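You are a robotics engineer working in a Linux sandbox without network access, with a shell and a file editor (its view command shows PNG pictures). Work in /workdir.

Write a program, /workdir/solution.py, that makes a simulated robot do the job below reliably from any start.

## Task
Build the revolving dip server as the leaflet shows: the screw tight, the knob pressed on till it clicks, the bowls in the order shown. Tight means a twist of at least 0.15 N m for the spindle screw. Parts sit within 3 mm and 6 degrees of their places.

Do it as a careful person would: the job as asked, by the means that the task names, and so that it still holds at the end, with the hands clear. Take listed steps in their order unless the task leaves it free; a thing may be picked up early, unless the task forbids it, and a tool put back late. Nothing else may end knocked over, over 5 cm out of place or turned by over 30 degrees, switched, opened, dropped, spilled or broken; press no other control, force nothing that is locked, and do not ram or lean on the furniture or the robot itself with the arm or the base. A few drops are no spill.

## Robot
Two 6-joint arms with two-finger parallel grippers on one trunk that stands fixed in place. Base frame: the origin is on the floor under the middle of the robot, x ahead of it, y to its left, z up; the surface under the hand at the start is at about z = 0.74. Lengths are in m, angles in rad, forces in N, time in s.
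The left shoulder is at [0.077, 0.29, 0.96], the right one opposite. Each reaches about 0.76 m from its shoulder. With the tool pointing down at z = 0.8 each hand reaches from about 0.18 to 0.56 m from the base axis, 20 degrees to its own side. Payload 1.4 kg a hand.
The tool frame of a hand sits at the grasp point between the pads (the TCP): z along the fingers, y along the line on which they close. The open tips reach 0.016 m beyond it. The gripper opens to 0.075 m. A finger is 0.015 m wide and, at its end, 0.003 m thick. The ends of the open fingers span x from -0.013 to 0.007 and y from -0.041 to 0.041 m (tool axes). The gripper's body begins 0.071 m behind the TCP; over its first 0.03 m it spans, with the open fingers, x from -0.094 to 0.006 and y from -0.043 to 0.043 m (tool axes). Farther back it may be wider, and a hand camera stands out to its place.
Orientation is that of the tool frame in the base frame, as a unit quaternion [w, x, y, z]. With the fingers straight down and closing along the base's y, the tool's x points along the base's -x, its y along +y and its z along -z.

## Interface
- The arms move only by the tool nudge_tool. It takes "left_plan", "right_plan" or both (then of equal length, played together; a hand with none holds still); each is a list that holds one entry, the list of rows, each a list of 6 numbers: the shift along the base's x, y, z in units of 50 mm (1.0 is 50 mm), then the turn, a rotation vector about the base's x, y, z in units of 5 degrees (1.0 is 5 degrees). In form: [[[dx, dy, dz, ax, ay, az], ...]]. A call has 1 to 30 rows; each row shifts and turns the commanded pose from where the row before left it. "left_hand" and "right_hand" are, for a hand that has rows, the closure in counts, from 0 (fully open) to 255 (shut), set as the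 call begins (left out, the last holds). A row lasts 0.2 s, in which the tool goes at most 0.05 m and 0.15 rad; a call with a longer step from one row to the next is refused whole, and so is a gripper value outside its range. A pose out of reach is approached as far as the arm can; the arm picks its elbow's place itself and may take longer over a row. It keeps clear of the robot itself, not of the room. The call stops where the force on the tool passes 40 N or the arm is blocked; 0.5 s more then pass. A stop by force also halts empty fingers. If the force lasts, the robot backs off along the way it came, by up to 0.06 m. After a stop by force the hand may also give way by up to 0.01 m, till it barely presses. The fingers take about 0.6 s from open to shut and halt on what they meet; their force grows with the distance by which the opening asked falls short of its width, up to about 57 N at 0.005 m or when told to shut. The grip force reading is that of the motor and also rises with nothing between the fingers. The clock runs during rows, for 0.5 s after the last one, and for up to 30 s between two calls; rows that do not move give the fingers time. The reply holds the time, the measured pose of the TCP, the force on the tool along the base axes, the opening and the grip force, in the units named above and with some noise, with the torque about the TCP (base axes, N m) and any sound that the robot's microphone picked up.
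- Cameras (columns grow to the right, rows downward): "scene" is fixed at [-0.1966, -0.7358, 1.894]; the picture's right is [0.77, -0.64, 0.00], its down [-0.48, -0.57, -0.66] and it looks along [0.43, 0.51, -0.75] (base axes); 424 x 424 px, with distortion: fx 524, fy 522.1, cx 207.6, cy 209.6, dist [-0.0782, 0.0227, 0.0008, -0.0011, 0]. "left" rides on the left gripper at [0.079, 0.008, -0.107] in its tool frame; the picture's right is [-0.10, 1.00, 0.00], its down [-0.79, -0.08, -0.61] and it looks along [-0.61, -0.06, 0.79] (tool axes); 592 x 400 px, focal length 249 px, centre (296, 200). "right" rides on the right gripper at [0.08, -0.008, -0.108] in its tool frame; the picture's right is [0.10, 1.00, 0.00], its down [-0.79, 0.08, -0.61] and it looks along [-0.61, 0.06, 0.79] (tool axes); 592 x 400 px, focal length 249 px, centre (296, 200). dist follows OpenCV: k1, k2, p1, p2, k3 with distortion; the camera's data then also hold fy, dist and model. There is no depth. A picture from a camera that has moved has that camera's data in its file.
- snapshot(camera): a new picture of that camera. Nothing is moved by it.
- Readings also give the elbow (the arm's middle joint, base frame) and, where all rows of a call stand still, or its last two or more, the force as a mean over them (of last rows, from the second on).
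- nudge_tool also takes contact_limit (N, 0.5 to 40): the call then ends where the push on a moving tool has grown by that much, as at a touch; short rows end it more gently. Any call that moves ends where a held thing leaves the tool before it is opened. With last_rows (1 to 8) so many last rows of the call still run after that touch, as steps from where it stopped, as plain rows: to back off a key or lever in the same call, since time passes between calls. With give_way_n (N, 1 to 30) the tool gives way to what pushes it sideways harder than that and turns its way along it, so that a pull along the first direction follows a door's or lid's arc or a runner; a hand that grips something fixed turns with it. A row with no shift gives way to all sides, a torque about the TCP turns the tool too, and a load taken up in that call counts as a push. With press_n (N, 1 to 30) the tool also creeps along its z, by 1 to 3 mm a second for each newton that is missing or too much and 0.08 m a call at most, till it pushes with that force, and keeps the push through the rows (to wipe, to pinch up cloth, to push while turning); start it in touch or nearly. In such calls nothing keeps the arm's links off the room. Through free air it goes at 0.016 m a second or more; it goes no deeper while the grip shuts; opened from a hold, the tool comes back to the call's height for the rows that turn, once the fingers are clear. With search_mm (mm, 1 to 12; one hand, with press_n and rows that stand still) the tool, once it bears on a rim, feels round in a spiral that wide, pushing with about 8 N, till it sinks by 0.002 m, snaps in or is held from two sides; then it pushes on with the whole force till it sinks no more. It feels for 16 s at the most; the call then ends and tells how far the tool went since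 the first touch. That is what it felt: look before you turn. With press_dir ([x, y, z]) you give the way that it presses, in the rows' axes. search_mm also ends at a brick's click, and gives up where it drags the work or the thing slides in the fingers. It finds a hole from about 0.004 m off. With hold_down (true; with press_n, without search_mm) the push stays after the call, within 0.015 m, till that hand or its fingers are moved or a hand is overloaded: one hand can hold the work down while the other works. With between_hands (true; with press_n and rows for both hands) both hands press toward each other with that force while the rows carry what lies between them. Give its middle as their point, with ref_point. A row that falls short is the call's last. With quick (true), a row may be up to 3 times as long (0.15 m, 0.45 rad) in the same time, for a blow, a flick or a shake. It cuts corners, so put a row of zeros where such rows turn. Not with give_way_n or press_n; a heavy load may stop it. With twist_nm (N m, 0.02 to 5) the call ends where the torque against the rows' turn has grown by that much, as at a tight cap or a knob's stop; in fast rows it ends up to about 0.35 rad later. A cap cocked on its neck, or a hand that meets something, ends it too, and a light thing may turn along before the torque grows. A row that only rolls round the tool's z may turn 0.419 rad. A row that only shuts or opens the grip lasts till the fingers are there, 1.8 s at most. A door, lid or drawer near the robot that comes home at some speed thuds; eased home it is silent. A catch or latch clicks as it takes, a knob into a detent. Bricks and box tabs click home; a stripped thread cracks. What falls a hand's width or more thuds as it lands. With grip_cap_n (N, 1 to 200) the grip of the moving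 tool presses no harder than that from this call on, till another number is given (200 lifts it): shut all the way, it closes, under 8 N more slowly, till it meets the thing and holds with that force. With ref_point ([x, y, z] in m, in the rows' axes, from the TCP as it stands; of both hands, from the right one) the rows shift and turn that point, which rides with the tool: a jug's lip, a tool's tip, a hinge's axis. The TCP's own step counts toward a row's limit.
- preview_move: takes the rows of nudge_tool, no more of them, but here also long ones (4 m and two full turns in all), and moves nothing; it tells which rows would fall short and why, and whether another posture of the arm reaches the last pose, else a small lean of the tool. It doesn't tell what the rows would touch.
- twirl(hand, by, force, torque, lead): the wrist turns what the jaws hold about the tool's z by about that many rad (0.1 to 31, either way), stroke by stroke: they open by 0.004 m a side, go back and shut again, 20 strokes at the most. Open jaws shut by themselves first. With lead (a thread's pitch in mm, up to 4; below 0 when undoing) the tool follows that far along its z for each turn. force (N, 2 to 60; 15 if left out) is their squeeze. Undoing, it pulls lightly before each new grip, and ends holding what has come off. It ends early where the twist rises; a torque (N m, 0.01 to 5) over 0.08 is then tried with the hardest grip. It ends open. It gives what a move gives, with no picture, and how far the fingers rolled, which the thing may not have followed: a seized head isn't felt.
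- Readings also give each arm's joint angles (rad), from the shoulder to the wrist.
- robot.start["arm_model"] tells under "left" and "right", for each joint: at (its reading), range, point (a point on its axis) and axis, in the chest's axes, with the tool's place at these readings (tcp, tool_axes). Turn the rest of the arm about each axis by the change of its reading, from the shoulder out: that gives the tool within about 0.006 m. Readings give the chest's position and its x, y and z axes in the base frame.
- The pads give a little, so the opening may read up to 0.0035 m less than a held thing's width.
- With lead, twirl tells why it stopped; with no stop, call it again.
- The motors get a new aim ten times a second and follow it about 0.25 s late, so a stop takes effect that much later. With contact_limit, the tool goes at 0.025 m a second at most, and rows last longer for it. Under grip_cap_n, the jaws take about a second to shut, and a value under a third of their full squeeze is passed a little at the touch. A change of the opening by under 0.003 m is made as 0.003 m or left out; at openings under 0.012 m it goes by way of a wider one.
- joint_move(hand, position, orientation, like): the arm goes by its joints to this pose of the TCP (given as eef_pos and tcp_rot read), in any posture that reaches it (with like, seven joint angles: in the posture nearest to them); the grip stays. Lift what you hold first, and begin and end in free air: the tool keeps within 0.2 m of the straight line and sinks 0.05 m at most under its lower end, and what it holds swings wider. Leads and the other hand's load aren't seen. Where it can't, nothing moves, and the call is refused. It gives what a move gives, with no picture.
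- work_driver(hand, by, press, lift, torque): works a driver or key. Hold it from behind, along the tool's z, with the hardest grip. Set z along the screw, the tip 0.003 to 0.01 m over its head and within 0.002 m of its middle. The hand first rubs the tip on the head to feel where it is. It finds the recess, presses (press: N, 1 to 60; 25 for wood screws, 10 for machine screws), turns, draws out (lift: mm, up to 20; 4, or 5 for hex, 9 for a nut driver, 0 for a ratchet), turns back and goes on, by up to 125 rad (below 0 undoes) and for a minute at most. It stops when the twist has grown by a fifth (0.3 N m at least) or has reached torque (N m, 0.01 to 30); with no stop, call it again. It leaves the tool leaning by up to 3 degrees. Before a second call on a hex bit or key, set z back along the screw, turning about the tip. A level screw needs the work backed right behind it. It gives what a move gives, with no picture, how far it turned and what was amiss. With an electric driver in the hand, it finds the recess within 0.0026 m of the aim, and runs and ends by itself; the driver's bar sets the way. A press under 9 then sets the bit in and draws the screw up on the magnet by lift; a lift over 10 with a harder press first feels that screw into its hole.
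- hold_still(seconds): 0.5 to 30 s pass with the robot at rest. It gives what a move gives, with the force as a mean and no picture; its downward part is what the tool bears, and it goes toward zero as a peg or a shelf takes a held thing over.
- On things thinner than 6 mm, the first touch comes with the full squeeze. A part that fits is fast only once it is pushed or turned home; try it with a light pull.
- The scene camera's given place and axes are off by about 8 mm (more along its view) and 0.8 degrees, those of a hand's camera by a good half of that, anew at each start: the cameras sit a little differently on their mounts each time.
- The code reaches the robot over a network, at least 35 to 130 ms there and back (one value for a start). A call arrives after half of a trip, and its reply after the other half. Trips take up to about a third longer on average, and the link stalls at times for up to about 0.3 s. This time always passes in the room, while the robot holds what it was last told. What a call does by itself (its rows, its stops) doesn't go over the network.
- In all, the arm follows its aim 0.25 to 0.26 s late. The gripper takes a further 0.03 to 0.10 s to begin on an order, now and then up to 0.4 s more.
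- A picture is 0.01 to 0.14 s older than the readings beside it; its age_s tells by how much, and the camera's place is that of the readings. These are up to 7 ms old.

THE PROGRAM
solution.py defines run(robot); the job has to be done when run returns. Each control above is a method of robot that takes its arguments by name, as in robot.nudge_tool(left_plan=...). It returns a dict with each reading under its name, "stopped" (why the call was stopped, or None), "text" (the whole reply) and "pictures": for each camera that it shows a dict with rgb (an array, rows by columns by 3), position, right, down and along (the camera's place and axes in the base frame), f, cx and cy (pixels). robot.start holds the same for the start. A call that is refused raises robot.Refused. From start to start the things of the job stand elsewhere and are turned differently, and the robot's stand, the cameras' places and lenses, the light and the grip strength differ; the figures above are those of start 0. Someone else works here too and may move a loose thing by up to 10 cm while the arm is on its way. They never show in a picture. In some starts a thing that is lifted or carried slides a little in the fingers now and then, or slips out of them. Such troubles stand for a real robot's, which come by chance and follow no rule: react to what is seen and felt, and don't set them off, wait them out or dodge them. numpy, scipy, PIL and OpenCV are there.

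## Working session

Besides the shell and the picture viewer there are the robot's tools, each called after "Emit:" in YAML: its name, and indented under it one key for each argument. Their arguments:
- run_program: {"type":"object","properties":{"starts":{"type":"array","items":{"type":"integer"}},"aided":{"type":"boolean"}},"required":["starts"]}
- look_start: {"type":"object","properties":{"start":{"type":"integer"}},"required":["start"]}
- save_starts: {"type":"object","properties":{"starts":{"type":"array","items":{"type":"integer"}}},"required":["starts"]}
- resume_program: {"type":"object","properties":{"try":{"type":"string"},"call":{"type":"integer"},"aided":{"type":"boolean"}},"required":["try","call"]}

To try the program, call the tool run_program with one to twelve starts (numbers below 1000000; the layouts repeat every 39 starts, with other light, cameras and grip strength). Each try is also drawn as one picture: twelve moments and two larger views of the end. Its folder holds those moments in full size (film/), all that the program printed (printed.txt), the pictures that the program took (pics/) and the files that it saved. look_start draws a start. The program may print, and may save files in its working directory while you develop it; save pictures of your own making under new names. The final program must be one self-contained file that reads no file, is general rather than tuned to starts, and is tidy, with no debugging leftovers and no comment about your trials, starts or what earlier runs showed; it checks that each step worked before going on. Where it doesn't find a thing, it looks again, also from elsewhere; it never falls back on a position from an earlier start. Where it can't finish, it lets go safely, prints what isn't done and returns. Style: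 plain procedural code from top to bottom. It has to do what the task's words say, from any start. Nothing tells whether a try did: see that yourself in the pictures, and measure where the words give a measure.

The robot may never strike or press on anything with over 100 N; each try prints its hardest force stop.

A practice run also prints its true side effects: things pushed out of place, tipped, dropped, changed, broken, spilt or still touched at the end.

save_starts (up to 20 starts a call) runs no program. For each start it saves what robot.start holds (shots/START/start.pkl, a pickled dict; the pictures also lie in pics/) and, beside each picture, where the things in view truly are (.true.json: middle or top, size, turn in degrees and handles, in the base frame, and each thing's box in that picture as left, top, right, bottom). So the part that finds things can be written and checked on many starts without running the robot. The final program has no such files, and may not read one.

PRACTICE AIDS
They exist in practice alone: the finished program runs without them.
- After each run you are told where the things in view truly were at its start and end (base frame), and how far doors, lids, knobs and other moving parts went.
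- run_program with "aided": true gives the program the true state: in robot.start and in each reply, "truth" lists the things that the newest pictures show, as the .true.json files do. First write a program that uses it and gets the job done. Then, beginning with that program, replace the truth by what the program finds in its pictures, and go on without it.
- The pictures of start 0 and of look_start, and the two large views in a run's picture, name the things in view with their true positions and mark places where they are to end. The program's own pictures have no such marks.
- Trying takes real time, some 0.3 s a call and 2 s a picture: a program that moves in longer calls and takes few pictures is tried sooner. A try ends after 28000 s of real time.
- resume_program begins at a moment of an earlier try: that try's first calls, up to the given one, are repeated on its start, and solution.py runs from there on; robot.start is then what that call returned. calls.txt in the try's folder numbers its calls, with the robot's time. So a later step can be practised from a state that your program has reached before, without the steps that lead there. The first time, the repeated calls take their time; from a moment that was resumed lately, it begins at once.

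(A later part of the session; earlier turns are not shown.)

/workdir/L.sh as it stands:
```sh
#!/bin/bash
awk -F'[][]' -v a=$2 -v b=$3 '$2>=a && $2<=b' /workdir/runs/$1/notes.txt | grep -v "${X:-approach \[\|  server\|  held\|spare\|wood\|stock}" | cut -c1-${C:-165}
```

```bash
cd /workdir && grep -n "^\[\(419\|561\|630\|835\)\] stock" runs/026_start38/notes.txt | cut -c1-900; ./L.sh 026_start38 1100 1400 | grep -v "approach\|spare\|refind glide err\|shut left\|lowered left\|lowered right\|shut right" | cut -c1-170 | head -70; cat vw.py | head -30
```

```text
201:[419] stock [('bowl', ([ 0.64 , -0.195,  0.748]), ''), ('bowl', ([ 0.667, -0.097,  0.749]), ''), ('bowl', ([ 0.638, -0.288,  0.748]), ''), ('screw', ([ 0.482, -0.117,  0.752]), 'lies'), ('washer', ([ 0.388, -0.162,  0.755]), ''), ('bowl', ([ 0.385, -0.285,  0.749]), ''), ('bush', ([ 0.362, -0.102,  0.749]), ''), ('bowl', ([ 0.566, -0.126,  0.748]), ''), ('knob', ([ 0.478, -0.076,  0.749]), ''), ('glide', ([0.494, 0.274, 0.749]), ''), ('glide', ([0.587, 0.284, 0.749]), ''), ('glide', ([0.337, 0.391, 0.751]), 'lies'), ('top', ([0.566, 0.479, 0.748]), '')]
297:[561] stock [('knob', ([ 0.477, -0.073,  0.748]), ''), ('bowl', ([ 0.641, -0.192,  0.749]), ''), ('washer', ([ 0.387, -0.161,  0.756]), ''), ('bowl', ([ 0.641, -0.286,  0.749]), ''), ('screw', ([ 0.481, -0.113,  0.752]), 'lies'), ('bowl', ([ 0.666, -0.097,  0.749]), ''), ('bowl', ([ 0.568, -0.121,  0.75 ]), ''), ('bush', ([ 0.364, -0.099,  0.749]), ''), ('bowl', ([ 0.386, -0.283,  0.75 ]), ''), ('glide', ([0.341, 0.392, 0.751]), 'lies'), ('top', ([0.566, 0.481, 0.748]), '')]
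339:[630] stock [('washer', ([ 0.386, -0.162,  0.755]), ''), ('bowl', ([ 0.638, -0.194,  0.748]), ''), ('screw', ([ 0.48 , -0.116,  0.752]), 'lies'), ('bowl', ([ 0.665, -0.094,  0.749]), ''), ('bowl', ([ 0.638, -0.285,  0.748]), ''), ('bowl', ([ 0.565, -0.123,  0.748]), ''), ('knob', ([ 0.476, -0.076,  0.749]), ''), ('bowl', ([ 0.385, -0.287,  0.749]), ''), ('bush', ([ 0.363, -0.102,  0.748]), ''), ('glide', ([0.417, 0.123, 0.772]), 'lies'), ('top', ([0.566, 0.482, 0.748]), '')]
523:[835] stock [('bowl', ([ 0.668, -0.097,  0.748]), ''), ('washer', ([ 0.388, -0.162,  0.755]), ''), ('bowl', ([ 0.64 , -0.197,  0.748]), ''), ('bowl', ([ 0.639, -0.287,  0.748]), ''), ('screw', ([ 0.482, -0.116,  0.752]), 'lies'), ('knob', ([ 0.478, -0.076,  0.749]), ''), ('bowl', ([ 0.566, -0.126,  0.749]), ''), ('bowl', ([ 0.385, -0.285,  0.749]), ''), ('glide', ([0.331, 0.4  , 0.751]), 'lies'), ('top', ([0.567, 0.479, 0.748]), '')]
[1101]    grasp [-0.1 -0.3  0.1]
[1104]    lifted screw err [-17.7  -1.6   0.2] tilt 80 78 z [0.756, 0.779]
[1111]    hover screw err [-19.6   2.6   6.1] tilt 2 0 z [0.813, 0.84] believed [-0.6 -0.1 16.2] true [ 1.1 -1.4 10.1]
[1115]    lowered screw err [-19.2   1.2   6. ] tilt 0 0 z [0.803, 0.829] believed [-0.3 -0.3  6.9] true [ 0.1 -0.3  0.9]
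[1122]    hover screw err [-19.1   2.9   8.5] tilt 0 1 z [0.814, 0.841] believed [ 3.  -3.5 21.3] true [ 3.1 -4.3 12.8]
[1127]    hover screw err [-20.    1.6  10.4] tilt 2 0 z [0.805, 0.831] believed [-0.4  0.  12.3] true [-0.   0.8  1.9]
[1131]    lowered screw err [-19.6   1.7   9.8] tilt 0 0 z [0.803, 0.829] believed [-0.4 -0.1 10.7] true [ 0.2 -0.3  1. ]
[1136]    hover screw err [-19.2   1.9  10.5] tilt 1 1 z [0.811, 0.837] believed [-0.9  1.2 18.6] true [-1.1  0.8  8.1]
[1140]    lowered screw err [-19.9   1.9   9.9] tilt 0 1 z [0.803, 0.829] believed [-0.9  0.5 10.9] true [ 0.3 -0.2  1. ]
[1148]    hover screw err [-20.6   3.4   9.1] tilt 1 0 z [0.814, 0.841] believed [ 3.  -2.1 22.3] true [ 4.1 -3.2 13.2]
[1153]    hover screw err [-19.6   1.8  10.5] tilt 1 1 z [0.805, 0.831] believed [-0.4  0.2 12.8] true [-0.1 -0.2  2.3]
[1156]    hover screw err [-19.9   1.8  10.4] tilt 1 0 z [0.808, 0.834] believed [ 0.4 -0.6 15.7] true [ 1.  -1.2  5.3]
[1160]    lowered screw err [-18.4   0.8  10.2] tilt 0 1 z [0.803, 0.829] believed [-0.  -0.3 11.4] true [ 0.2 -0.3  1.1]
[1167]    hover screw err [-20.4   2.2  11.9] tilt 0 1 z [0.803, 0.829] believed [-1.4  0.8 12.2] true [-0.2 -0.2  0.3]
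[1172]    hover screw err [-20.9   3.2  11.3] tilt 3 1 z [0.816, 0.842] believed [ 0.3 -3.  24.4] true [ 2.3 -4.4 13.1]
[1175] ! stopped in row 6 (right hand): the held thing left the tool []
[1175] SLIPPED screw [0.4006 0.0653 0.8159]
[1181]    sits 0.86 12 0.17 [-0.1 -0.1 -0.5] [ 0.002 -0.003  0.   ]
[1181] ===== 16 tighten t=1701 mem 365 cpu 225
[1191] stroke 175 0.49 [-0.01, -0.03, 0.04] 0.0122 24.9000 [(-68.0, [0.803, 0.829]), (-168.0, [0.74, 0.804])]
[1202] stroke 175 0.97 [0.02, -0.01, 0.07] 0.0122 26.6000 [(116.0, [0.802, 0.828]), (-168.0, [0.74, 0.804])]
[1213] stroke 175 1.46 [0.06, 0.01, 0.05] 0.0123 26.4000 [(-57.0, [0.801, 0.827]), (-168.0, [0.74, 0.804])]
[1224] stroke 174 1.94 [0.03, -0.01, 0.02] 0.0122 26.4000 [(132.0, [0.801, 0.827]), (-168.0, [0.74, 0.804])]
[1235] stroke 175 2.43 [0.03, -0.09, 0.04] 0.0118 26.3000 [(-41.0, [0.8, 0.826]), (-168.0, [0.74, 0.804])]
[1246] stroke 175 2.91 [0.03, -0.04, 0.07] 0.0120 25.7000 [(144.0, [0.8, 0.826]), (-168.0, [0.74, 0.804])]
[1257] stroke 175 3.40 [0.01, -0.03, 0.05] 0.0120 26.0000 [(-31.0, [0.799, 0.825]), (-168.0, [0.74, 0.804])]
[1269] stroke 175 3.88 [0.01, -0.09, 0.04] 0.0120 25.1000 [(157.0, [0.798, 0.824]), (-168.0, [0.74, 0.804])]
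[1280] stroke 174 4.37 [0.09, -0.02, 0.04] 0.0118 26.8000 [(-18.0, [0.798, 0.824]), (-168.0, [0.74, 0.804])]
[1291] stroke 174 4.85 [0.15, 0.04, 0.07] 0.0116 54.7000 [(165.0, [0.797, 0.823]), (-168.0, [0.74, 0.804])]
[1303] stroke 174 5.34 [0.09, -0.03, 0.09] 0.0118 54.8000 [(-13.0, [0.797, 0.823]), (-168.0, [0.74, 0.804])]
[1315] ! stopped in row 10 (left hand): the torque grew by the amount asked []
[1315] stroke 62 5.51 [0.06, -0.03, -0.03] 0.0120 54.7000 [(-74.0, [0.796, 0.822]), (-168.0, [0.74, 0.804])]
[1326] ! stopped in row 14 (left hand): the torque grew by the amount asked []
[1326] stroke 83 5.74 [0.04, 0.03, 0.02] 0.0116 54.8000 [(-103.0, [0.796, 0.822]), (-168.0, [0.74, 0.804])]
[1337] ! stopped in row 6 (left hand): the torque grew by the amount asked []
[1337] stroke 25 5.81 [0.02, -0.02, -0.02] 0.0118 54.9000 [(-105.0, [0.796, 0.822]), (-168.0, [0.74, 0.804])]
[1342]    sits 0.81 17 -0.04 [-0.1 -0.4  0.4] [ 0.01  -0.002  0.   ]
[1342] ===== 17 knob t=2024 mem 365 cpu 227
[1342] SEARCH knob
[1400] ===== 18 listed t=2099 mem 365 cpu 230
[1400] move knob right 3.0 [ 0.477 -0.073  0.748] [-30.  15.  45.  15.   0.] None
from off import *
D=load(sys.argv[1]); ims=[]; s=float(os.environ.get('S',3)); B=[int(x) for x in os.environ.get('B','216,70,376,220').split(',')]
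for n in sys.argv[2:]:
    v=getview(D,int(n),D['by'][max(k for k in D['by'] if k<=int(n))]['model']); items=[]
    if W.arm[v.hand].held: fit_held(v); p=in_hand(v.hand,v.grip); items.append((KINDS[p.kind].shape,(p.p,p.R)))
    if not os.environ.get('NOS'):
        f=fit_server(v)
        if f: items.append((server_shape(),(f.p,f.R)))
    ims.append(draw(v,[] if os.environ.get('RAW') else items,s,B))
mont(ims,'v/a.png',int(os.environ.get('C',4)),1.0,sys.argv[2:]); flush()
```

```bash
cd /workdir && X=zzzz ./L.sh 026_start38 1085 1130 | grep -v "approach" | cut -c1-170; S=4 B=236,80,356,200 C=4 NOS=1 python3 vw.py 026_start38 1104 1111 1115 1122
```

```text
[1086]    held 0.93 14 [-0.  -0.2 -0.7] [0.004 0.002 0.006] [0.5 0.9 0.9]
[1086]    lifted screw err [-17.2   1.3   2. ] tilt 79 78 z [0.766, 0.788]
[1092] move screw right 11.7 [ 0.415 -0.081  0.752] [ 60.  45. 150. -35.   0.] None
[1097]    refind 0.93 24 [-0.6 -1.9 -0.6] [  79. -121.]
[1097]    refind screw err [-18.1   0.3  -0.2] tilt 79 79 z [0.744, 0.765]
[1101]    shut right [ 398.4 -108.8  765.3] F [0.0, -0.3, 2.0] w 0.0106 gf 24.0000
[1101]    grasp [-0.1 -0.3  0.1]
[1104]    held 0.00 0 [0. 0. 0.] [0. 0. 0.] [1.1 1.1 2.5]
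[1104]    lifted screw err [-17.7  -1.6   0.2] tilt 80 78 z [0.756, 0.779]
[1108]    held 0.00 0 [-0.  0.  0.] [0. 0. 0.] [1.1 1.1 2.5]
[1108]    server 0.90 300 [-0.3 -0.3 -0. ] [-0.006  0.001 -0.   ] [0.1 0.1 0.1]
[1111]    held 0.00 0 [0. 0. 0.] [0. 0. 0.] [1.1 1.1 2.5]
[1111]    server 0.89 294 [ 0.5  0.5 -0.1] [-0.006 -0.001 -0.   ] [0.1 0.1 0.1]
[1111]    hover screw err [-19.6   2.6   6.1] tilt 2 0 z [0.813, 0.84] believed [-0.6 -0.1 16.2] true [ 1.1 -1.4 10.1]
[1113]    lowered right [396.8  66.2 841.5] F [-1.7, -0.4, 3.9] w 0.0106 gf 23.7000
[1115]    held 0.00 0 [0. 0. 0.] [0. 0. 0.] [1.1 1.1 2.5]
[1115]    server 0.88 291 [-0.8 -0.2 -0.9] [-0.005 -0.001 -0.001] [0.1 0.1 0.1]
[1115]    lowered screw err [-19.2   1.2   6. ] tilt 0 0 z [0.803, 0.829] believed [-0.3 -0.3  6.9] true [ 0.1 -0.3  0.9]
[1122]    held 0.00 0 [0. 0. 0.] [0. 0. 0.] [1.1 1.1 2.5]
[1122]    server 0.91 295 [-1.2  1.  -0.8] [-0.003 -0.001  0.004] [0.1 0.1 0.1]
[1122]    hover screw err [-19.1   2.9   8.5] tilt 0 1 z [0.814, 0.841] believed [ 3.  -3.5 21.3] true [ 3.1 -4.3 12.8]
[1127]    held 0.00 0 [0. 0. 0.] [0. 0. 0.] [1.1 1.1 2.5]
[1127]    server 0.89 294 [-0.6 -0.7  0.1] [-0.004 -0.001  0.001] [0.1 0.1 0.1]
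[1127]    hover screw err [-20.    1.6  10.4] tilt 2 0 z [0.805, 0.831] believed [-0.4  0.  12.3] true [-0.   0.8  1.9]
[1129]    lowered right [395.5  66.7 842. ] F [0.0, -0.3, 3.4] w 0.0104 gf 23.5000
[0]    held 0.00 0 [0. 0. 0.] [0. 0. 0.] [1.1 1.1 2.5]
[0]    held 0.00 0 [0. 0. 0.] [0. 0. 0.] [1.1 1.1 2.5]
[0]    held 0.00 0 [0. 0. 0.] [0. 0. 0.] [1.1 1.1 2.5]
[0]    held 0.00 0 [0. 0. 0.] [0. 0. 0.] [1.1 1.1 2.5]
```

View /workdir/v/a.png

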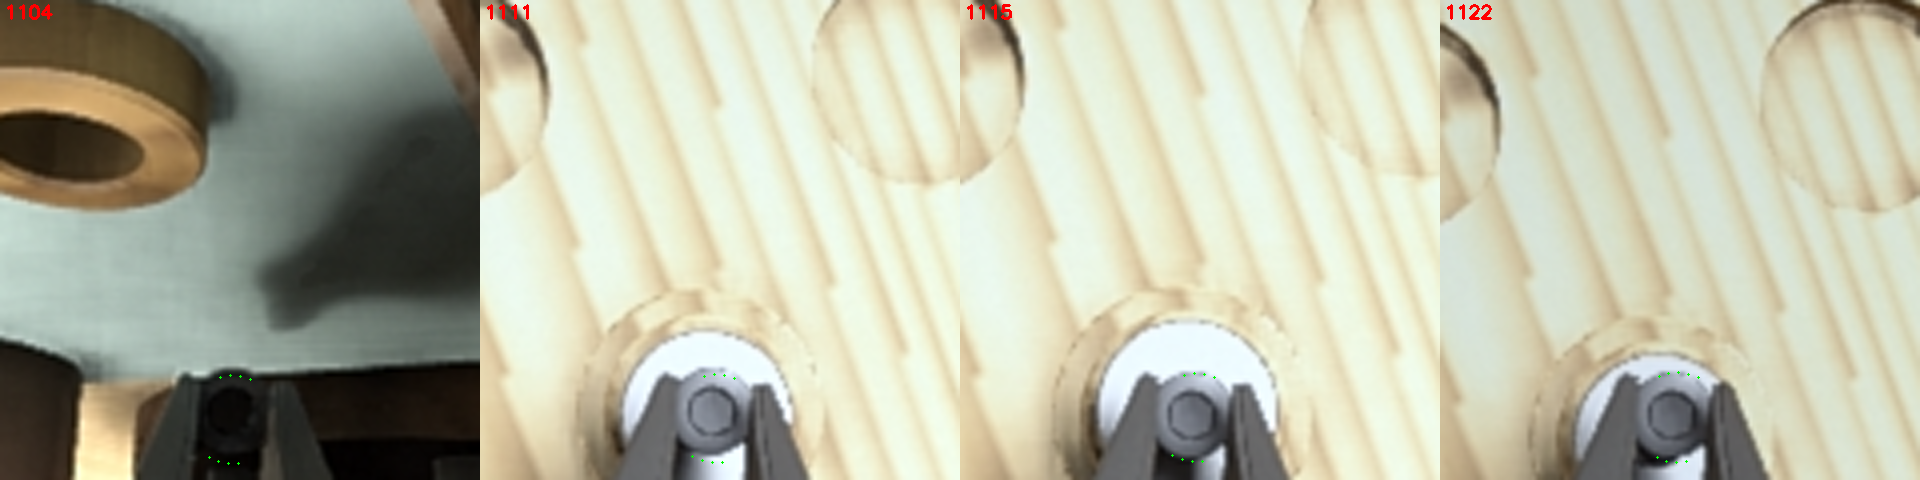

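```bash
cd /workdir && cat rf.py; S=2 B=156,30,436,260 C=4 NOS=1 RAW=1 python3 vw.py 026_start38 503 572 845 641 >/dev/null
```

```text
# replay of close-up refinds: python3 rf.py 'RUN*' [kinds]
from off import *
import re,off
rng=np.random.default_rng(0); rows=[]
def vec(s): return np.array([float(x) for x in s.split()])
for r in sorted(os.path.basename(r) for r in glob.glob('runs/'+sys.argv[1]) if os.path.exists(r+'/log.pkl')):
    D=load(r); N=open(D['run']+'/notes.txt').read().split('\n'); mv=None
    for i,l in enumerate(N):
        m=re.match(r'\[(\d+)\] move (\w+) \w+ \S+ \[([^\]]*)\]',l)
        if m: mv=(m[2],vec(m[3]))
        m=re.match(r'\[(\d+)\]    refind (\S+) (\d+) \[([^\]]*)\] \[([^\]]*)\]',l)
        if not m or 'refind '+(mv[0] if mv else '?') not in N[i+1] or (sys.argv[2:] and mv[0] not in sys.argv[2:]): continue
        n=int(m[1]); v=getview(D,n,D['by'][n]['model']); kind,p=mv; lean=vec(m[5])*DEG
        c=[q for q in W.loose if q.kind==kind and apart(q.p,p)<.003]
        part=c[0] if c else Bag(kind=kind,p=p,R=rz(lean[1])@ry(lean[0]) if lean[0]>.7 else np.eye(3))
        T=[t for t in v.truth if kind in t['name'].split()[-1]]; t=min(T,key=lambda t:apart(t['centre'],middle_of(part))) if T else None
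        real=t is not None and apart(t['centre'],middle_of(part))<.03
        f=refind(v,part); s=NOTES[-1].split(); NOTES.clear()
        rows.append((kind,real,lies(part),r[1:3]+'_'+r[9:],n,float(s[2]),int(s[3]),float(m[2]),f is not None,np.degrees(angles_of(v.grip[1])[1]),
                     f and (lies(f)!=lies(part) or lies(f) and abs(wrap(lean_of(f.R)[1]-lean_of(part.R)[1]))>.3), f and (middle_of(f)-middle_of(part))*1e3))
for kind in KINDS:
    for ly in (0,1):
        R=[x for x in rows if x[0]==kind and x[1] and x[2]==ly]
        if R: print(kind,'lying'*ly,len(R),'merit',np.percentile([x[5] for x in R],[0,20,50]).round(2),'was',np.percentile([x[7] for x in R],[0,20,50]).round(2),'count',min(x[6] for x in R),'z sd %.1f'%np.std([x[11][2] for x in R if x[8]]),
                    [(x[3],x[4],x[5],x[6],'tilt%.0f'%x[9],'odd'*bool(x[10])) for x in R if not x[8] or x[10] or x[5]<.62])
print('false',[(x[0],x[3],x[4],x[5],x[6],x[8]) for x in rows if not x[1]])
```

View /workdir/v/a.png

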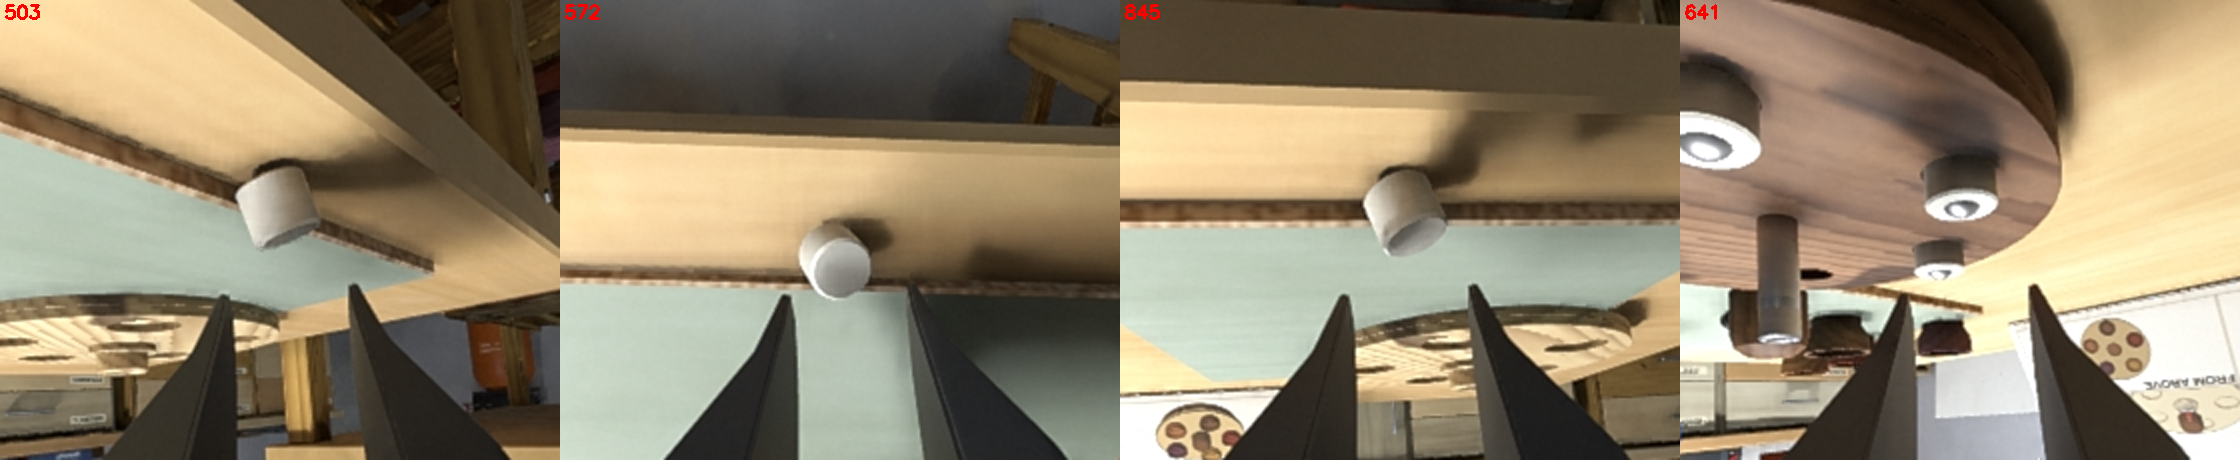

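```bash
cd /workdir && time python3 rf.py '02[3-6]*' 2>&1 | cut -c1-900
```

```text
glide  100 merit [0.44 0.78 0.83] was [0.53 0.78 0.83] count 38 z sd 0.6 [('24_13', 196, 0.59, 64, 'tilt-0', ''), ('24_13', 260, 0.59, 61, 'tilt-10', ''), ('26_38', 641, 0.44, 38, 'tilt45', '')]
glide lying 16 merit [0.45 0.54 0.74] was [0.46 0.63 0.74] count 35 z sd 3.2 [('26_38', 503, 0.45, 40, 'tilt45', ''), ('26_38', 572, 0.54, 44, 'tilt-0', 'odd'), ('26_38', 845, 0.51, 44, 'tilt39', ''), ('26_38', 850, 0.53, 40, 'tilt25', '')]
bush  18 merit [0.77 0.88 0.93] was [0.77 0.89 0.93] count 53 z sd 1.7 []
bush lying 1 merit [0.85 0.85 0.85] was [0.86 0.86 0.86] count 82 z sd 0.0 []
washer  16 merit [0.65 0.7  0.8 ] was [0.65 0.7  0.8 ] count 38 z sd 1.4 []
screw lying 39 merit [0.28 0.79 0.91] was [0.28 0.79 0.92] count 11 z sd 0.4 [('25_7', 485, 0.28, 11, 'tilt34', ''), ('25_7', 691, 0.6, 15, 'tilt45', '')]
knob  3 merit [0.71 0.74 0.78] was [0.71 0.74 0.78] count 81 z sd 0.4 []
bowl  85 merit [0.7  0.82 0.88] was [0.7  0.82 0.88] count 119 z sd 0.7 []
false [('glide', '23_27', 293, 0.03, 3, False), ('knob', '23_27', 740, 0.86, 89, True), ('knob', '24_13', 686, 0.67, 67, True), ('knob', '24_24', 696, 0.57, 73, True), ('glide', '24_30', 158, 0.24, 25, False), ('bush', '24_30', 392, 0.23, 20, False), ('knob', '24_30', 720, 0.65, 74, True), ('knob', '24_35', 714, 0.74, 76, True), ('knob', '25_1', 661, 0.8, 83, True), ('knob', '25_11', 637, 0.62, 69, True), ('knob', '25_26', 625, 0.74, 89, True), ('knob', '25_26', 852, 0.73, 90, True), ('glide', '25_7', 284, 0.07, 8, False), ('knob', '25_7', 984, 0.84, 100, True), ('knob', '26_15', 714, 0.79, 100, True), ('knob', '26_19', 774, 0.84, 83, True), ('knob', '26_23', 780, 0.77, 103, True), ('bowl', '26_23', 947, 0.12, 26, False), ('knob', '26_9',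 664, 0.73, 88, True)]
real	0m36.749s
user	0m36.102s
sys	0m0.526s
```

```bash
cd /workdir && ./L.sh 026_start19 190 400 | grep  "hover\|lowered glide\|NOT\|=====\|sits" | cut -c1-150 | head -60
```

```text
[191]    hover glide err [ 2.6 -2.1  1.1] tilt 1 0 z [0.763, 0.785] believed [-1.  -0.9 11.7] true [-0.5 -1.9 10.6]
[194]    hover glide err [ 2.6 -1.7  1.5] tilt 1 1 z [0.767, 0.788] believed [ 0.  -0.6 15. ] true [ 0.6 -1.9 13.6]
[198]    lowered glide err [ 3.4 -2.6 -0.2] tilt 0 0 z [0.754, 0.775] believed [ 0.7 -0.5  1.4] true [ 0.5 -0.9  1.6]
[203]    sits 0.90 36 0.73 [0.4 0.4 0.9] [ 0.001  0.008 -0.001]
[203] ===== 3 glide t=300 mem 376 cpu 72
[225]    hover glide err [ 2.8 -2.3  0.4] tilt 1 0 z [0.767, 0.789] believed [ 0.6 -0.6 13.7] true [ 1.7 -1.5 13.3]
[229]    lowered glide err [ 3.1 -2.4  0.3] tilt 0 1 z [0.754, 0.775] believed [-1.4  0.5  0.5] true [-0.7 -0.6  0.2]
[234]    sits 0.90 35 0.84 [-0.2  0.2  0.6] [-0.004 -0.007 -0.001]
[234] ===== 4 glide t=337 mem 376 cpu 73
[253]    hover glide err [ 3.  -2.   1.2] tilt 0 0 z [0.766, 0.787] believed [-0.7  0.7 12.8] true [-0.2 -0.9 11.6]
[257]    lowered glide err [ 2.9 -1.9  0.4] tilt 1 0 z [0.76, 0.781] believed [ 0.4 -0.1  6.9] true [ 0.8 -1.9  6.5]
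[263]    hover glide err [ 2.1 -1.8  1.4] tilt 1 0 z [0.767, 0.789] believed [ 0.3 -1.2 15.1] true [ 1.9 -3.  13.7]
[267]    lowered glide err [ 2.8 -1.9  1. ] tilt 0 1 z [0.754, 0.775] believed [-1.1  1.2  0.9] true [-0.3 -0.8 -0.1]
[272]    sits 0.97 37 0.77 [-0.4 -0.4  1.1] [-0.003 -0.004 -0.   ]
[272] ===== 5 glide t=380 mem 377 cpu 75
[294]    hover glide err [ 2.4 -2.1  2.2] tilt 0 0 z [0.765, 0.786] believed [ 0.1  0.7 13.1] true [ 0.7 -0.  11. ]
[298]    lowered glide err [ 2.5 -3.2  0.7] tilt 0 1 z [0.759, 0.78] believed [ 0.  -0.3  7.1] true [ 0.5 -0.   6.4]
[305]    hover glide err [ 1.7 -1.   2.6] tilt 0 0 z [0.764, 0.785] believed [-0.6  0.8 12.6] true [ 0.6 -1.  10. ]
[309]    lowered glide err [ 2.4 -1.8  1.6] tilt 0 0 z [0.756, 0.778] believed [ 0.1 -0.1  4.7] true [ 0.7 -1.   3.1]
[316]    hover glide err [ 1.9 -0.7  2.8] tilt 1 1 z [0.762, 0.784] believed [ 0.7 -0.1 11.5] true [ 1.7 -1.9  8.8]
[320]    lowered glide err [ 1.3 -0.3  2.1] tilt 1 0 z [0.761, 0.782] believed [ 4.3 -3.8 10.3] true [ 5.8 -6.1  8.2]
[327]    hover glide err [ 1.8 -2.1  2.2] tilt 0 0 z [0.764, 0.785] believed [-2.1  2.6 12.1] true [-1.2  1.9  9.9]
[330]    hover glide err [ 1.8 -1.5  2. ] tilt 0 0 z [0.764, 0.786] believed [-0.3  2.  12.9] true [ 0.8  0.9 10.9]
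[334]    lowered glide err [ 2.  -1.9  1.6] tilt 0 1 z [0.757, 0.778] believed [0.3 0.5 4.7] true [ 1.  -0.3  3.1]
[342]    hover glide err [ 1.8 -0.4  2.8] tilt 0 0 z [0.765, 0.786] believed [ 1.9  0.2 13.9] true [ 2.8 -2.  11.1]
[346]    lowered glide err [ 1.2 -0.9  2.5] tilt 0 0 z [0.761, 0.782] believed [ 2.3 -0.6 10.1] true [ 3.8 -2.1  7.5]
[352]    hover glide err [ 2.1 -2.   1.8] tilt 0 0 z [0.764, 0.785] believed [-2.   0.5 12.6] true [-1.2 -0.1 10.7]
[355]    hover glide err [ 1.9 -1.2  1.8] tilt 0 0 z [0.765, 0.786] believed [-1.   0.3 13.5] true [-0.2 -1.1 11.8]
[359]    lowered glide err [ 2.3 -2.6  1.7] tilt 0 0 z [0.757, 0.778] believed [-0.2 -0.1  4.8] true [ 0.  -0.2  3.1]
[364]    hover glide err [ 1.4 -0.2  2.4] tilt 0 0 z [0.762, 0.783] believed [ 1.3 -2.8 11.4] true [ 2.8 -5.1  9. ]
[368]    lowered glide err [0.5 0.5 2.2] tilt 1 1 z [0.761, 0.782] believed [ 5.  -7.6 10.7] true [  7.  -10.3   8.5]
[374]    hover glide err [ 1.7 -1.4  2.1] tilt 0 0 z [0.767, 0.788] believed [-1.1  2.8 14.9] true [-0.2  1.8 12.8]
[378]    lowered glide err [ 1.7 -2.2  1.2] tilt 0 1 z [0.757, 0.778] believed [ 0.5 -0.4  4.2] true [ 1.1 -0.3  3. ]
[383]    sits 0.88 35 0.62 [ 0.2 -0.3  1.6] [-0.008 -0.002 -0.   ]
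[383] ===== 6 glide t=498 mem 378 cpu 77
```

```bash
cd /workdir && cat > lowstat.py <<'E'
import re,glob,sys,numpy as np
rows={}
for f in sorted(glob.glob('runs/'+sys.argv[1]+'/notes.txt')):
    for l in open(f):
        m=re.match(r'\[(\d+)\]\s+lowered (\w+) err .*believed \[([^\]]*)\] true \[([^\]]*)\]',l)
        if m:
            b,t=[np.array([float(x) for x in s.split()]) for s in (m[3],m[4])]
            rows.setdefault(m[2],[]).append((f[6:8]+'_'+f.split('start')[1].split('/')[0],int(m[1]),np.hypot(*b[:2]),b[2],np.hypot(*t[:2]),t[2]))
E={'glide':7.5,'washer':2.5,'screw':11,'bowl':6,'bush':43,'knob':28,'top':32.5}
for k,R in rows.items():
    cut={'glide':4.5,'washer':1.5,'screw':6,'bowl':4}.get(k,15)
    I=[r for r in R if r[5]<cut]; O=[r for r in R if r[5]>=cut]
    print(k,'in',len(I),'believed h',np.percentile([r[3] for r in I],[0,50,90,100]).round(1),'lat',np.percentile([r[2] for r in I],[50,90,100]).round(1))
    print('   top in',[(r[0],r[1],round(r[2],1),r[3],r[5]) for r in sorted(I,key=lambda r:-r[3])[:7]])
    print('   out',len(O),[(r[0],r[1],round(r[2],1),r[3],r[5]) for r in sorted(O,key=lambda r:r[3])[:9]])
E
python3 lowstat.py '02[3-6]*' | sed 's/np.float64//g; s/(\([-0-9.]*\))/\1/g'; sed -n '/^def lower/,/^def [a-z]*(/p' src/b_move.py
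```

```text
glide in 100 believed h [-1.3  1.4  3.   4.8] lat [0.6 1.5 2.7]
   top in [('26_19', 359, 0.2, 4.8, 3.1), ('26_19', 309, 0.1, 4.7, 3.1), ('26_19', 334, 0.6, 4.7, 3.1), ('23_27', 249, 0.5, 4.5, 4.1), ('26_19', 138, 0.4, 4.5, 3.5), ('26_19', 378, 0.6, 4.2, 3.0), ('26_38', 444, 0.8, 3.8, 2.9)]
   out 12 [('25_36', 308, 1.1, 6.9, 6.9), ('26_19', 257, 0.4, 6.9, 6.5), ('26_19', 298, 0.3, 7.1, 6.4), ('26_38', 679, 0.9, 7.3, 5.5), ('26_38', 697, 0.6, 7.5, 6.0), ('26_38', 709, 2.9, 8.6, 7.4), ('26_38', 688, 0.4, 8.7, 6.1), ('26_19', 174, 1.4, 9.3, 8.0), ('26_38', 668, 2.7, 9.9, 6.3)]
bush in 12 believed h [-1.   0.1  4.2 15. ] lat [0.4 0.8 0.9]
   top in [('23_32', 411, 0.2, 15.0, 14.9), ('26_23', 353, 0.2, 4.5, 5.3), ('26_38', 763, 0.8, 1.5, 0.4), ('24_30', 435, 0.6, 1.0, 0.3), ('23_32', 673, 0.2, 0.5, 0.7), ('24_24', 377, 0.7, 0.4, -0.7), ('24_13', 400, 0.2, -0.3, -0.3)]
   out 21 [('25_11', 349, 0.7, 17.4, 19.8), ('26_15', 362, 0.5, 24.8, 23.8), ('23_32', 586, 0.2, 26.8, 26.6), ('23_32', 614, 0.4, 26.8, 26.8), ('25_26', 520, 0.5, 26.8, 26.4), ('23_32', 562, 0.3, 27.9, 27.7), ('23_32', 603, 0.4, 28.5, 27.4), ('23_32', 527, 0.2, 28.6, 28.8), ('23_32', 546, 0.2, 29.8, 29.4)]
top in 16 believed h [-0.7 -0.2  0.6  1.5] lat [0.9 1.3 1.4]
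   top in [('23_32', 715, 1.2, 1.5, 1.3), ('25_36', 396, 0.3, 0.7, -0.7), ('24_30', 474, 0.2, 0.6, 0.5), ('25_7', 445, 0.6, 0.6, -1.6), ('26_15', 405, 0.6, 0.5, -2.0), ('26_23', 396, 0.9, 0.3, -0.6), ('24_35', 442, 1.2, 0.2, -1.8)]
   out 0 []
washer in 11 believed h [-0.4  0.1  0.8  1.1] lat [0.8 1.3 1.5]
   top in [('25_7', 475, 0.8, 1.1, 1.4), ('24_13', 467, 0.6, 0.8, 1.0), ('25_36', 437, 1.0, 0.7, 0.7), ('25_1', 416, 0.4, 0.5, 1.2), ('25_26', 615, 0.8, 0.1, 0.5), ('26_15', 462, 0.9, 0.1, 0.2), ('26_19', 530, 0.4, 0.1, 1.1)]
   out 9 [('24_35', 471, 0.5, 0.2, 2.3), ('26_23', 445, 0.3, 0.3, 1.5), ('26_38', 1065, 0.6, 1.1, 4.4), ('26_9', 422, 1.2, 1.6, 2.5), ('24_30', 510, 1.5, 1.8, 1.5), ('26_15', 444, 3.5, 3.0, 2.4), ('25_26', 600, 1.3, 4.1, 2.4), ('25_36', 428, 3.2, 4.2, 2.8), ('26_23', 432, 2.8, 4.3, 3.6)]
screw in 21 believed h [-0.7  0.5 10.7 11.4] lat [ 0.8  1.3 10.5]
   top in [('26_38', 1160, 0.3, 11.4, 1.1), ('26_38', 1140, 1.0, 10.9, 1.0), ('26_38', 1131, 0.4, 10.7, 1.0), ('26_38', 1115, 0.4, 6.9, 0.9), ('23_27', 560, 0.9, 6.4, 1.1), ('25_7', 626, 10.5, 5.2, 5.0), ('25_7', 654, 9.4, 3.9, 4.0)]
   out 6 [('25_7', 591, 10.6, 7.4, 8.2), ('25_7', 608, 12.3, 10.8, 11.4), ('25_7', 637, 9.9, 11.2, 12.3), ('25_7', 676, 6.1, 11.2, 12.5), ('25_7', 617, 9.2, 11.3, 12.3), ('25_7', 599, 3.8, 12.9, 12.9)]
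knob in 5 believed h [1.4 2.  2.2 2.2] lat [0.5 0.7 0.7]
   top in [('25_36', 709, 0.7, 2.2, 1.0), ('26_38', 1427, 0.7, 2.1, 1.7), ('23_32', 1081, 0.3, 2.0, 1.3), ('23_27', 762, 0.3, 1.8, 1.9), ('25_26', 875, 0.5, 1.4, 1.5)]
   out 0 []
bowl in 72 believed h [-1.5 -0.2  0.8  3.5] lat [0.8 1.6 4.3]
   top in [('25_7', 1081, 0.7, 3.5, 3.4), ('26_15', 920, 1.3, 3.5, 3.8), ('25_1', 809, 0.6, 1.8, 3.3), ('26_19', 830, 0.1, 1.7, 2.2), ('25_36', 904, 1.7, 1.3, 1.3), ('26_9', 821, 0.8, 1.3, 1.9), ('26_15', 837, 0.9, 1.2, 0.4)]
   out 19 [('23_27', 897, 0.8, 3.2, 4.6), ('23_32', 1249, 1.6, 3.5, 4.1), ('26_23', 901, 0.8, 3.7, 5.3), ('23_32', 1181, 0.7, 4.0, 4.0), ('24_24', 754, 0.7, 4.0, 4.5), ('25_7', 1114, 0.8, 4.2, 4.9), ('25_7', 1147, 1.3, 4.4, 4.3), ('24_35', 802, 0.4, 4.5, 6.3), ('26_9', 798, 0.8, 4.6, 5.2)]
def lower(hand, depth):
    """Lowers the tool in short stages till it has gone a depth or is held up."""
    start, stages = tool_pose(hand)[0][2], int(max(1, np.ceil(depth / 0.012)))
    for k in range(1, stages + 1):
        if not sink(hand, depth / stages) or start - tool_pose(hand)[0][2] < k * depth / stages - 0.006:
            break


def pulled_in(hand, p, R):
    """The place nearest to p, toward the shoulder or else away from it, that the tool reaches."""
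    for back in np.r_[np.arange(0, 0.15, 0.004), -np.arange(0, 0.1, 0.004)]:
        q = p - back * heading(bearing(hand, p))
        if slack(hand, q, R) > -0.02:
            return q
    return p


def rise(hand, height):
```

```bash
cd /workdir && grep -h "released bowl" runs/02[0-6]*/notes.txt | awk '{for(i=1;i<=NF;i++) if($i=="tilt") print $(i+1),$(i+2),$(i+4),$(i+5)}' | sort | uniq -c | sort -k1nr; grep -B1 "released bowl" runs/02[3-6]*/notes.txt | grep sits | awk '{$1="";print}' | python3 -c "
import sys,re,numpy as np
R=[]
for l in sys.stdin:
    v=[float(x) for x in re.findall(r'-?\d+\.?\d*',l)]; R.append(v)
R=np.array(R); np.set_printoptions(suppress=True,precision=3,linewidth=150); print(len(R)); print(np.percentile(R,[0,5,50,95,100],axis=0))"; cat src/dev.py | sed -n 1,69p
```

```text
     56 0 1 [0.781, 0.811]
     41 0 0 [0.781, 0.811]
      5 0 2 [0.781, 0.811]
      2 0 3 [0.781, 0.811]
      1 0 4 [0.781, 0.811]
80
[[  0.6    63.      0.68   -1.4    -0.8    -1.7    -0.025  -0.023  -0.007]
 [  0.72   85.95    0.839  -0.31   -0.6    -1.2    -0.016  -0.005  -0.005]
 [  0.865 116.      0.99    0.55    0.4    -0.5    -0.002   0.001   0.   ]
 [  0.95  143.05    1.      1.105   1.2     0.6     0.005   0.009   0.005]
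 [  0.97  153.      1.      2.      1.7     1.2     0.014   0.022   0.01 ]]


# ---- development logging
import pickle, time, traceback, zlib, base64, resource
LOG, NOTES, VIEWS, CHECK = [], [], [], []
def note(*a):
    with np.printoptions(precision=4, suppress=True, linewidth=200):
        NOTES.append('[%d] ' % getattr(getattr(W, 'robot', 0), 'n', 0) + ' '.join(('%.4f' % x) if isinstance(x, float) else str(x) for x in a).replace('array', ''))
def extra(r): return [x for x in r['text'].split('\n') if not x.startswith(('left_','right_','t:','chest','right joints','left joints','stops so far','stopped in row'))]
class Spy:
    def __init__(s, robot): s.r = robot; s.start = robot.start; s.Refused = robot.Refused; s.n = 0; s.truth = robot.start.get('truth')
    def __getattr__(s, name):
        def call(**k):
            r = getattr(s.r, name)(**k); s.n += 1
            if r.get('truth'): s.truth = r['truth']
            LOG.append(dict(n=s.n, call=name, args=k, r={a: b for a, b in r.items() if a not in ('pictures', 'text', 'truth')}, extra=extra(r)))
            if name != 'snapshot' and (extra(r) or r['stopped']): note('!', str(r['stopped']).replace('; the commanded pose is now the measured one', ''), extra(r))
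            return r
        return call
_look = look
def look(hand):
    v = _look(hand)
    d = {k: getattr(v, k) for k in ('hand', 'q', 'tool', 'width', 'f', 'mount', 'centre')}
    held = W.arm[hand].held
    d.update(n=W.robot.n, model=W.arm[hand].model.copy(), truth=W.robot.truth, tag=traceback.extract_stack()[-2].name + '/' + traceback.extract_stack()[-3].name,
             held=held and Bag(**{**vars(held), 'loose': None}), base=getattr(W, 'base', None), yaw=getattr(W, 'base_yaw', None), fitted=list(W.fitted))
    VIEWS.append(d); v.n = W.robot.n
    return v
def true(name): return [t for t in W.robot.truth or [] if name in t['name'].split()[-1]]
def truth(label, kind, part, goal=None):
    """believed against true place of a part, relative to the server if a goal is given"""
    if part is None or not true(kind): return note('  ', label, kind, 'unseen' if part else 'NONE', *([] if goal is None else ['believed', ((part.p - goal) * 1e3).round(1)]))
    c = part.p + part.R[:, 2] * KINDS[kind].height / 2
    t = min(true(kind), key=lambda t: norm(c - t['centre']))
    out = ['err', ((c - t['centre']) * 1e3).round(1), 'tilt', t['tilt'], round(lean_of(part.R)[0] / DEG), 'z', t['foot_top_z']]
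    b = true('base') or true('top')
    if goal is not None and b:
        seat = at_height(np.array(b[0]['centre']) + goal - W.base, goal[2])
        out += ['believed', ((part.p - goal) * 1e3).round(1), 'true', ((t['centre'] - part.R[:, 2] * KINDS[kind].height / 2 - seat) * 1e3).round(1)]
    note('  ', label, kind, *out)
def st(hand, label):
    note('  ', label, hand, (tool_pose(hand)[0] * 1e3).round(1), 'F', W.reply[hand + '_force'], 'w', opening(hand), 'gf', W.reply[hand + '_finger_force'])
def checkpoint(label):
    S = {k: v for k, v in vars(W).items() if k not in ('robot', 'reply', 'sightings', 'landmarks', 'costs', 'obstacles')}
    S['loose'] = [Bag(**{k: v for k, v in vars(p).items() if k not in ('seen', 'view')}) for p in W.loose]
    CHECK.append((W.robot.n, label, zlib.compress(pickle.dumps(S), 9))); note('=====', len(CHECK) - 1, label, 't=%.0f' % W.reply['t'], usage()); save()
def restore(robot, n, blob):
    vars(W).update(pickle.loads(zlib.decompress(base64.b64decode(blob)))); W.robot, W.reply = robot, robot.start; robot.n = n
    if 'left_eef_pos' not in W.reply: W.reply = robot.hold_still(seconds=.5)
def usage():
    u = resource.getrusage(resource.RUSAGE_SELF); return 'mem %d cpu %.0f' % (u.ru_maxrss >> 10, u.ru_utime + u.ru_stime)
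def save():
    open('notes.txt', 'w').write('\n'.join(NOTES) + '\n')
    pickle.dump(dict(log=LOG, views=VIEWS, truth0=W.robot.start.get('truth'), models={h: W.arm[h].model for h in SIDE}, check=CHECK,
                     tints={h: getattr(W.arm[h], 'tint', None) for h in SIDE},
                     sightings=[(v.n, p, R) for v, p, R in getattr(W, 'sightings', [])],
                     mounts={h: (W.arm[h].mount, W.arm[h].mount_weight) for h in SIDE}), open('log.pkl', 'wb'))
_list_parts = list_parts
def list_parts(*a):
    _list_parts(*a); checkpoint('listed')
def dev_run(robot, job):
    t0 = time.time()
    try:
        job(Spy(robot))
    except Exception:
        note(traceback.format_exc()); print(traceback.format_exc()[-500:])
    finally:
        note('real time', time.time() - t0, usage()); save()
_run = run
```

```bash
cd /workdir && grep -h "stroke" runs/026_start23/notes.txt | tail -7 | cut -c1-140; grep -h "move screw\|refind screw\|lifted screw\|NOT\|NONE\|SEARCH\|MISSED" runs/026_start23/notes.txt runs/026_start15/notes.txt | cut -c1-150; ./L.sh 026_start19 890 1005 | grep "hover\|lowered bowl\|NOT\|move" | cut -c1-150
```

```text
[700] stroke 175 5.33 [0.06, 0.03, 0.06] 0.0119 53.3000 [(112.0, [0.797, 0.823]), (-71.0, [0.74, 0.804])]
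[711] stroke 173 5.81 [0.08, -0.07, 0.22] 0.0105 53.1000 [(42.0, [0.796, 0.822]), (-71.0, [0.74, 0.804])]
[724] stroke 174 6.29 [0.0, -0.09, 0.18] 0.0116 52.7000 [(31.0, [0.796, 0.822]), (-71.0, [0.74, 0.804])]
[735] stroke 77 6.51 [0.06, -0.03, 0.0] 0.0119 53.3000 [(29.0, [0.796, 0.822]), (-71.0, [0.74, 0.804])]
[747] stroke 79 6.73 [0.06, -0.02, 0.03] 0.0119 53.3000 [(28.0, [0.796, 0.822]), (-71.0, [0.74, 0.804])]
[758] stroke 81 6.95 [0.09, -0.04, 0.0] 0.0119 52.9000 [(26.0, [0.796, 0.822]), (-71.0, [0.74, 0.804])]
[769] stroke 84 7.19 [0.04, -0.06, -0.02] 0.0119 52.8000 [(24.0, [0.796, 0.822]), (-71.0, [0.74, 0.804])]
[474] move screw right 49.4 [ 0.493 -0.246  0.752] [ 17.  35. -75.  35. -40.] [ 0.561 -0.236  0.752]
[479]    refind screw err [-5.8  4.   0.8] tilt 79 79 z [0.744, 0.765]
[487]    lifted screw err [-2.4 -1.2  1.1] tilt 78 74 z [0.766, 0.787]
[494] move screw right 15.0 [ 0.562 -0.234  0.752] [105. -20.  45.  60.   0.] None
[500]    refind screw err [-5.7  4.5  0.8] tilt 79 79 z [0.744, 0.765]
[500] move screw right 34.3 [ 0.574 -0.227  0.752] [105.  -5. 105.  -5. -40.] [ 0.498 -0.186  0.752]
[505]    refind screw err [-5.5  4.4  0.6] tilt 79 79 z [0.744, 0.765]
[513]    lifted screw err [-9.6  2.   0.9] tilt 79 76 z [0.765, 0.787]
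[519] move screw right 11.6 [ 0.498 -0.185  0.752] [105. -20.  45.  60.   0.] None
[524]    refind screw err [-6.3  3.9  0.8] tilt 79 79 z [0.744, 0.765]
[524] move screw right 21.3 [ 0.506 -0.181  0.752] [-48.  15. -75.  15.   0.] [ 0.498 -0.186  0.752]
[529]    refind screw err [-6.4  4.8  0.9] tilt 79 79 z [0.744, 0.765]
[537]    lifted screw err [-6.6  4.7  1.2] tilt 79 79 z [0.767, 0.788]
[543] move screw right 11.6 [ 0.497 -0.186  0.752] [105. -20.  45.  60.   0.] None
[549]    refind screw err [-6.3  4.3  0.9] tilt 79 79 z [0.744, 0.765]
[557]    lifted screw err [-5.7  3.4  2.2] tilt 80 80 z [0.766, 0.786]
[947]    refind bowl NONE
[947] SEARCH bowl
[470] move screw left 28.1 [ 0.432 -0.139  0.752] [-35.  30. -45.  30.   0.] [0.36  0.255 0.743]
[476]    refind screw err [1.6 0.4 0.5] tilt 79 79 z [0.744, 0.765]
[484]    lifted screw err [ 1.  -0.   1.9] tilt 79 82 z [0.764, 0.784]
[492] move screw left 9.0 [0.359 0.255 0.743] [ 45. -30. -30.  50.   0.] None
[497]    refind screw err [-3.5  0.8 -0.1] tilt 79 79 z [0.735, 0.756]
[504]    lifted screw err [-3.3  1.5 -0.4] tilt 80 80 z [0.749, 0.769]
[621] MISSED HEAD 0.0181 [0.0029 0.0006 0.0006]
[938] NOT TAKEN [-1.2  1.4 -8. ] 0.0673
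[890]    lowered bowl err [ 1.1 -3.4  0.2] tilt 1 1 z [0.784, 0.816] believed [ 1.2 -0.2  4.9] true [2.3 0.8 4.6]
[895]    hover bowl err [ 0.5 -2.8  0.5] tilt 0 0 z [0.792, 0.822] believed [ 1.   0.3 11.6] true [ 1.9  1.1 11.1]
[899]    lowered bowl err [ 0.9 -3.5  0.3] tilt 1 1 z [0.786, 0.817] believed [1.9 2.6 6.3] true [3.2 3.8 6. ]
[904]    hover bowl err [ 0.8 -3.2  0.7] tilt 1 0 z [0.791, 0.821] believed [ 1.4  0.4 10.8] true [ 2.   1.7 10.1]
[908]    lowered bowl err [ 0.2 -2.9  0.1] tilt 2 1 z [0.785, 0.817] believed [1.4 1.  6.2] true [3.5 2.1 6. ]
[914]    hover bowl err [ 0.4 -2.7  0.5] tilt 1 0 z [0.792, 0.823] believed [-0.7 -0.5 12.6] true [ 0.1  0.3 12.1]
[918]    lowered bowl err [ 0.7 -2.2 -0.2] tilt 0 0 z [0.781, 0.811] believed [-0.1 -0.2  0.3] true [1.3 0.3 0.5]
[923] move bowl right 0.2 [ 0.334 -0.436  0.748] [-45.   5.  45.   5.   0.] None
[947]    hover bowl err [ 1.  -3.5  0.7] tilt 1 0 z [0.794, 0.825] believed [ 1.2  0.9 14. ] true [ 2.   2.  13.3]
[952]    hover bowl err [ 0.9 -3.4  0.5] tilt 1 0 z [0.791, 0.822] believed [-0.1 -0.4 11. ] true [ 1.   0.8 10.5]
[956]    lowered bowl err [ 1.8 -2.4 -0.9] tilt 0 0 z [0.781, 0.811] believed [-0.2  0.3 -0.1] true [-0.2  0.6  0.8]
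[961] move bowl right 4.3 [ 0.496 -0.365  0.749] [ 45.  -5. 135.  -5.   0.] None
[984]    hover bowl err [ 1.1 -2.4 -0.5] tilt 1 0 z [0.791, 0.822] believed [-0.3  0.4 10.9] true [-0.6  1.5 11.4]
[988]    lowered bowl err [ 1.1 -2.7  0.6] tilt 0 1 z [0.785, 0.816] believed [1.3 0.6 5.6] true [1.2 1.7 5. ]
[994]    hover bowl err [ 1.2 -2.7 -0.4] tilt 1 1 z [0.79, 0.822] believed [-0.5 -0.1  9.9] true [-1.   0.8 10.3]
[998]    lowered bowl err [ 0.8 -2.  -0.5] tilt 0 1 z [0.781, 0.811] believed [-0.1  0.4  0. ] true [0.1 0.6 0.5]
```

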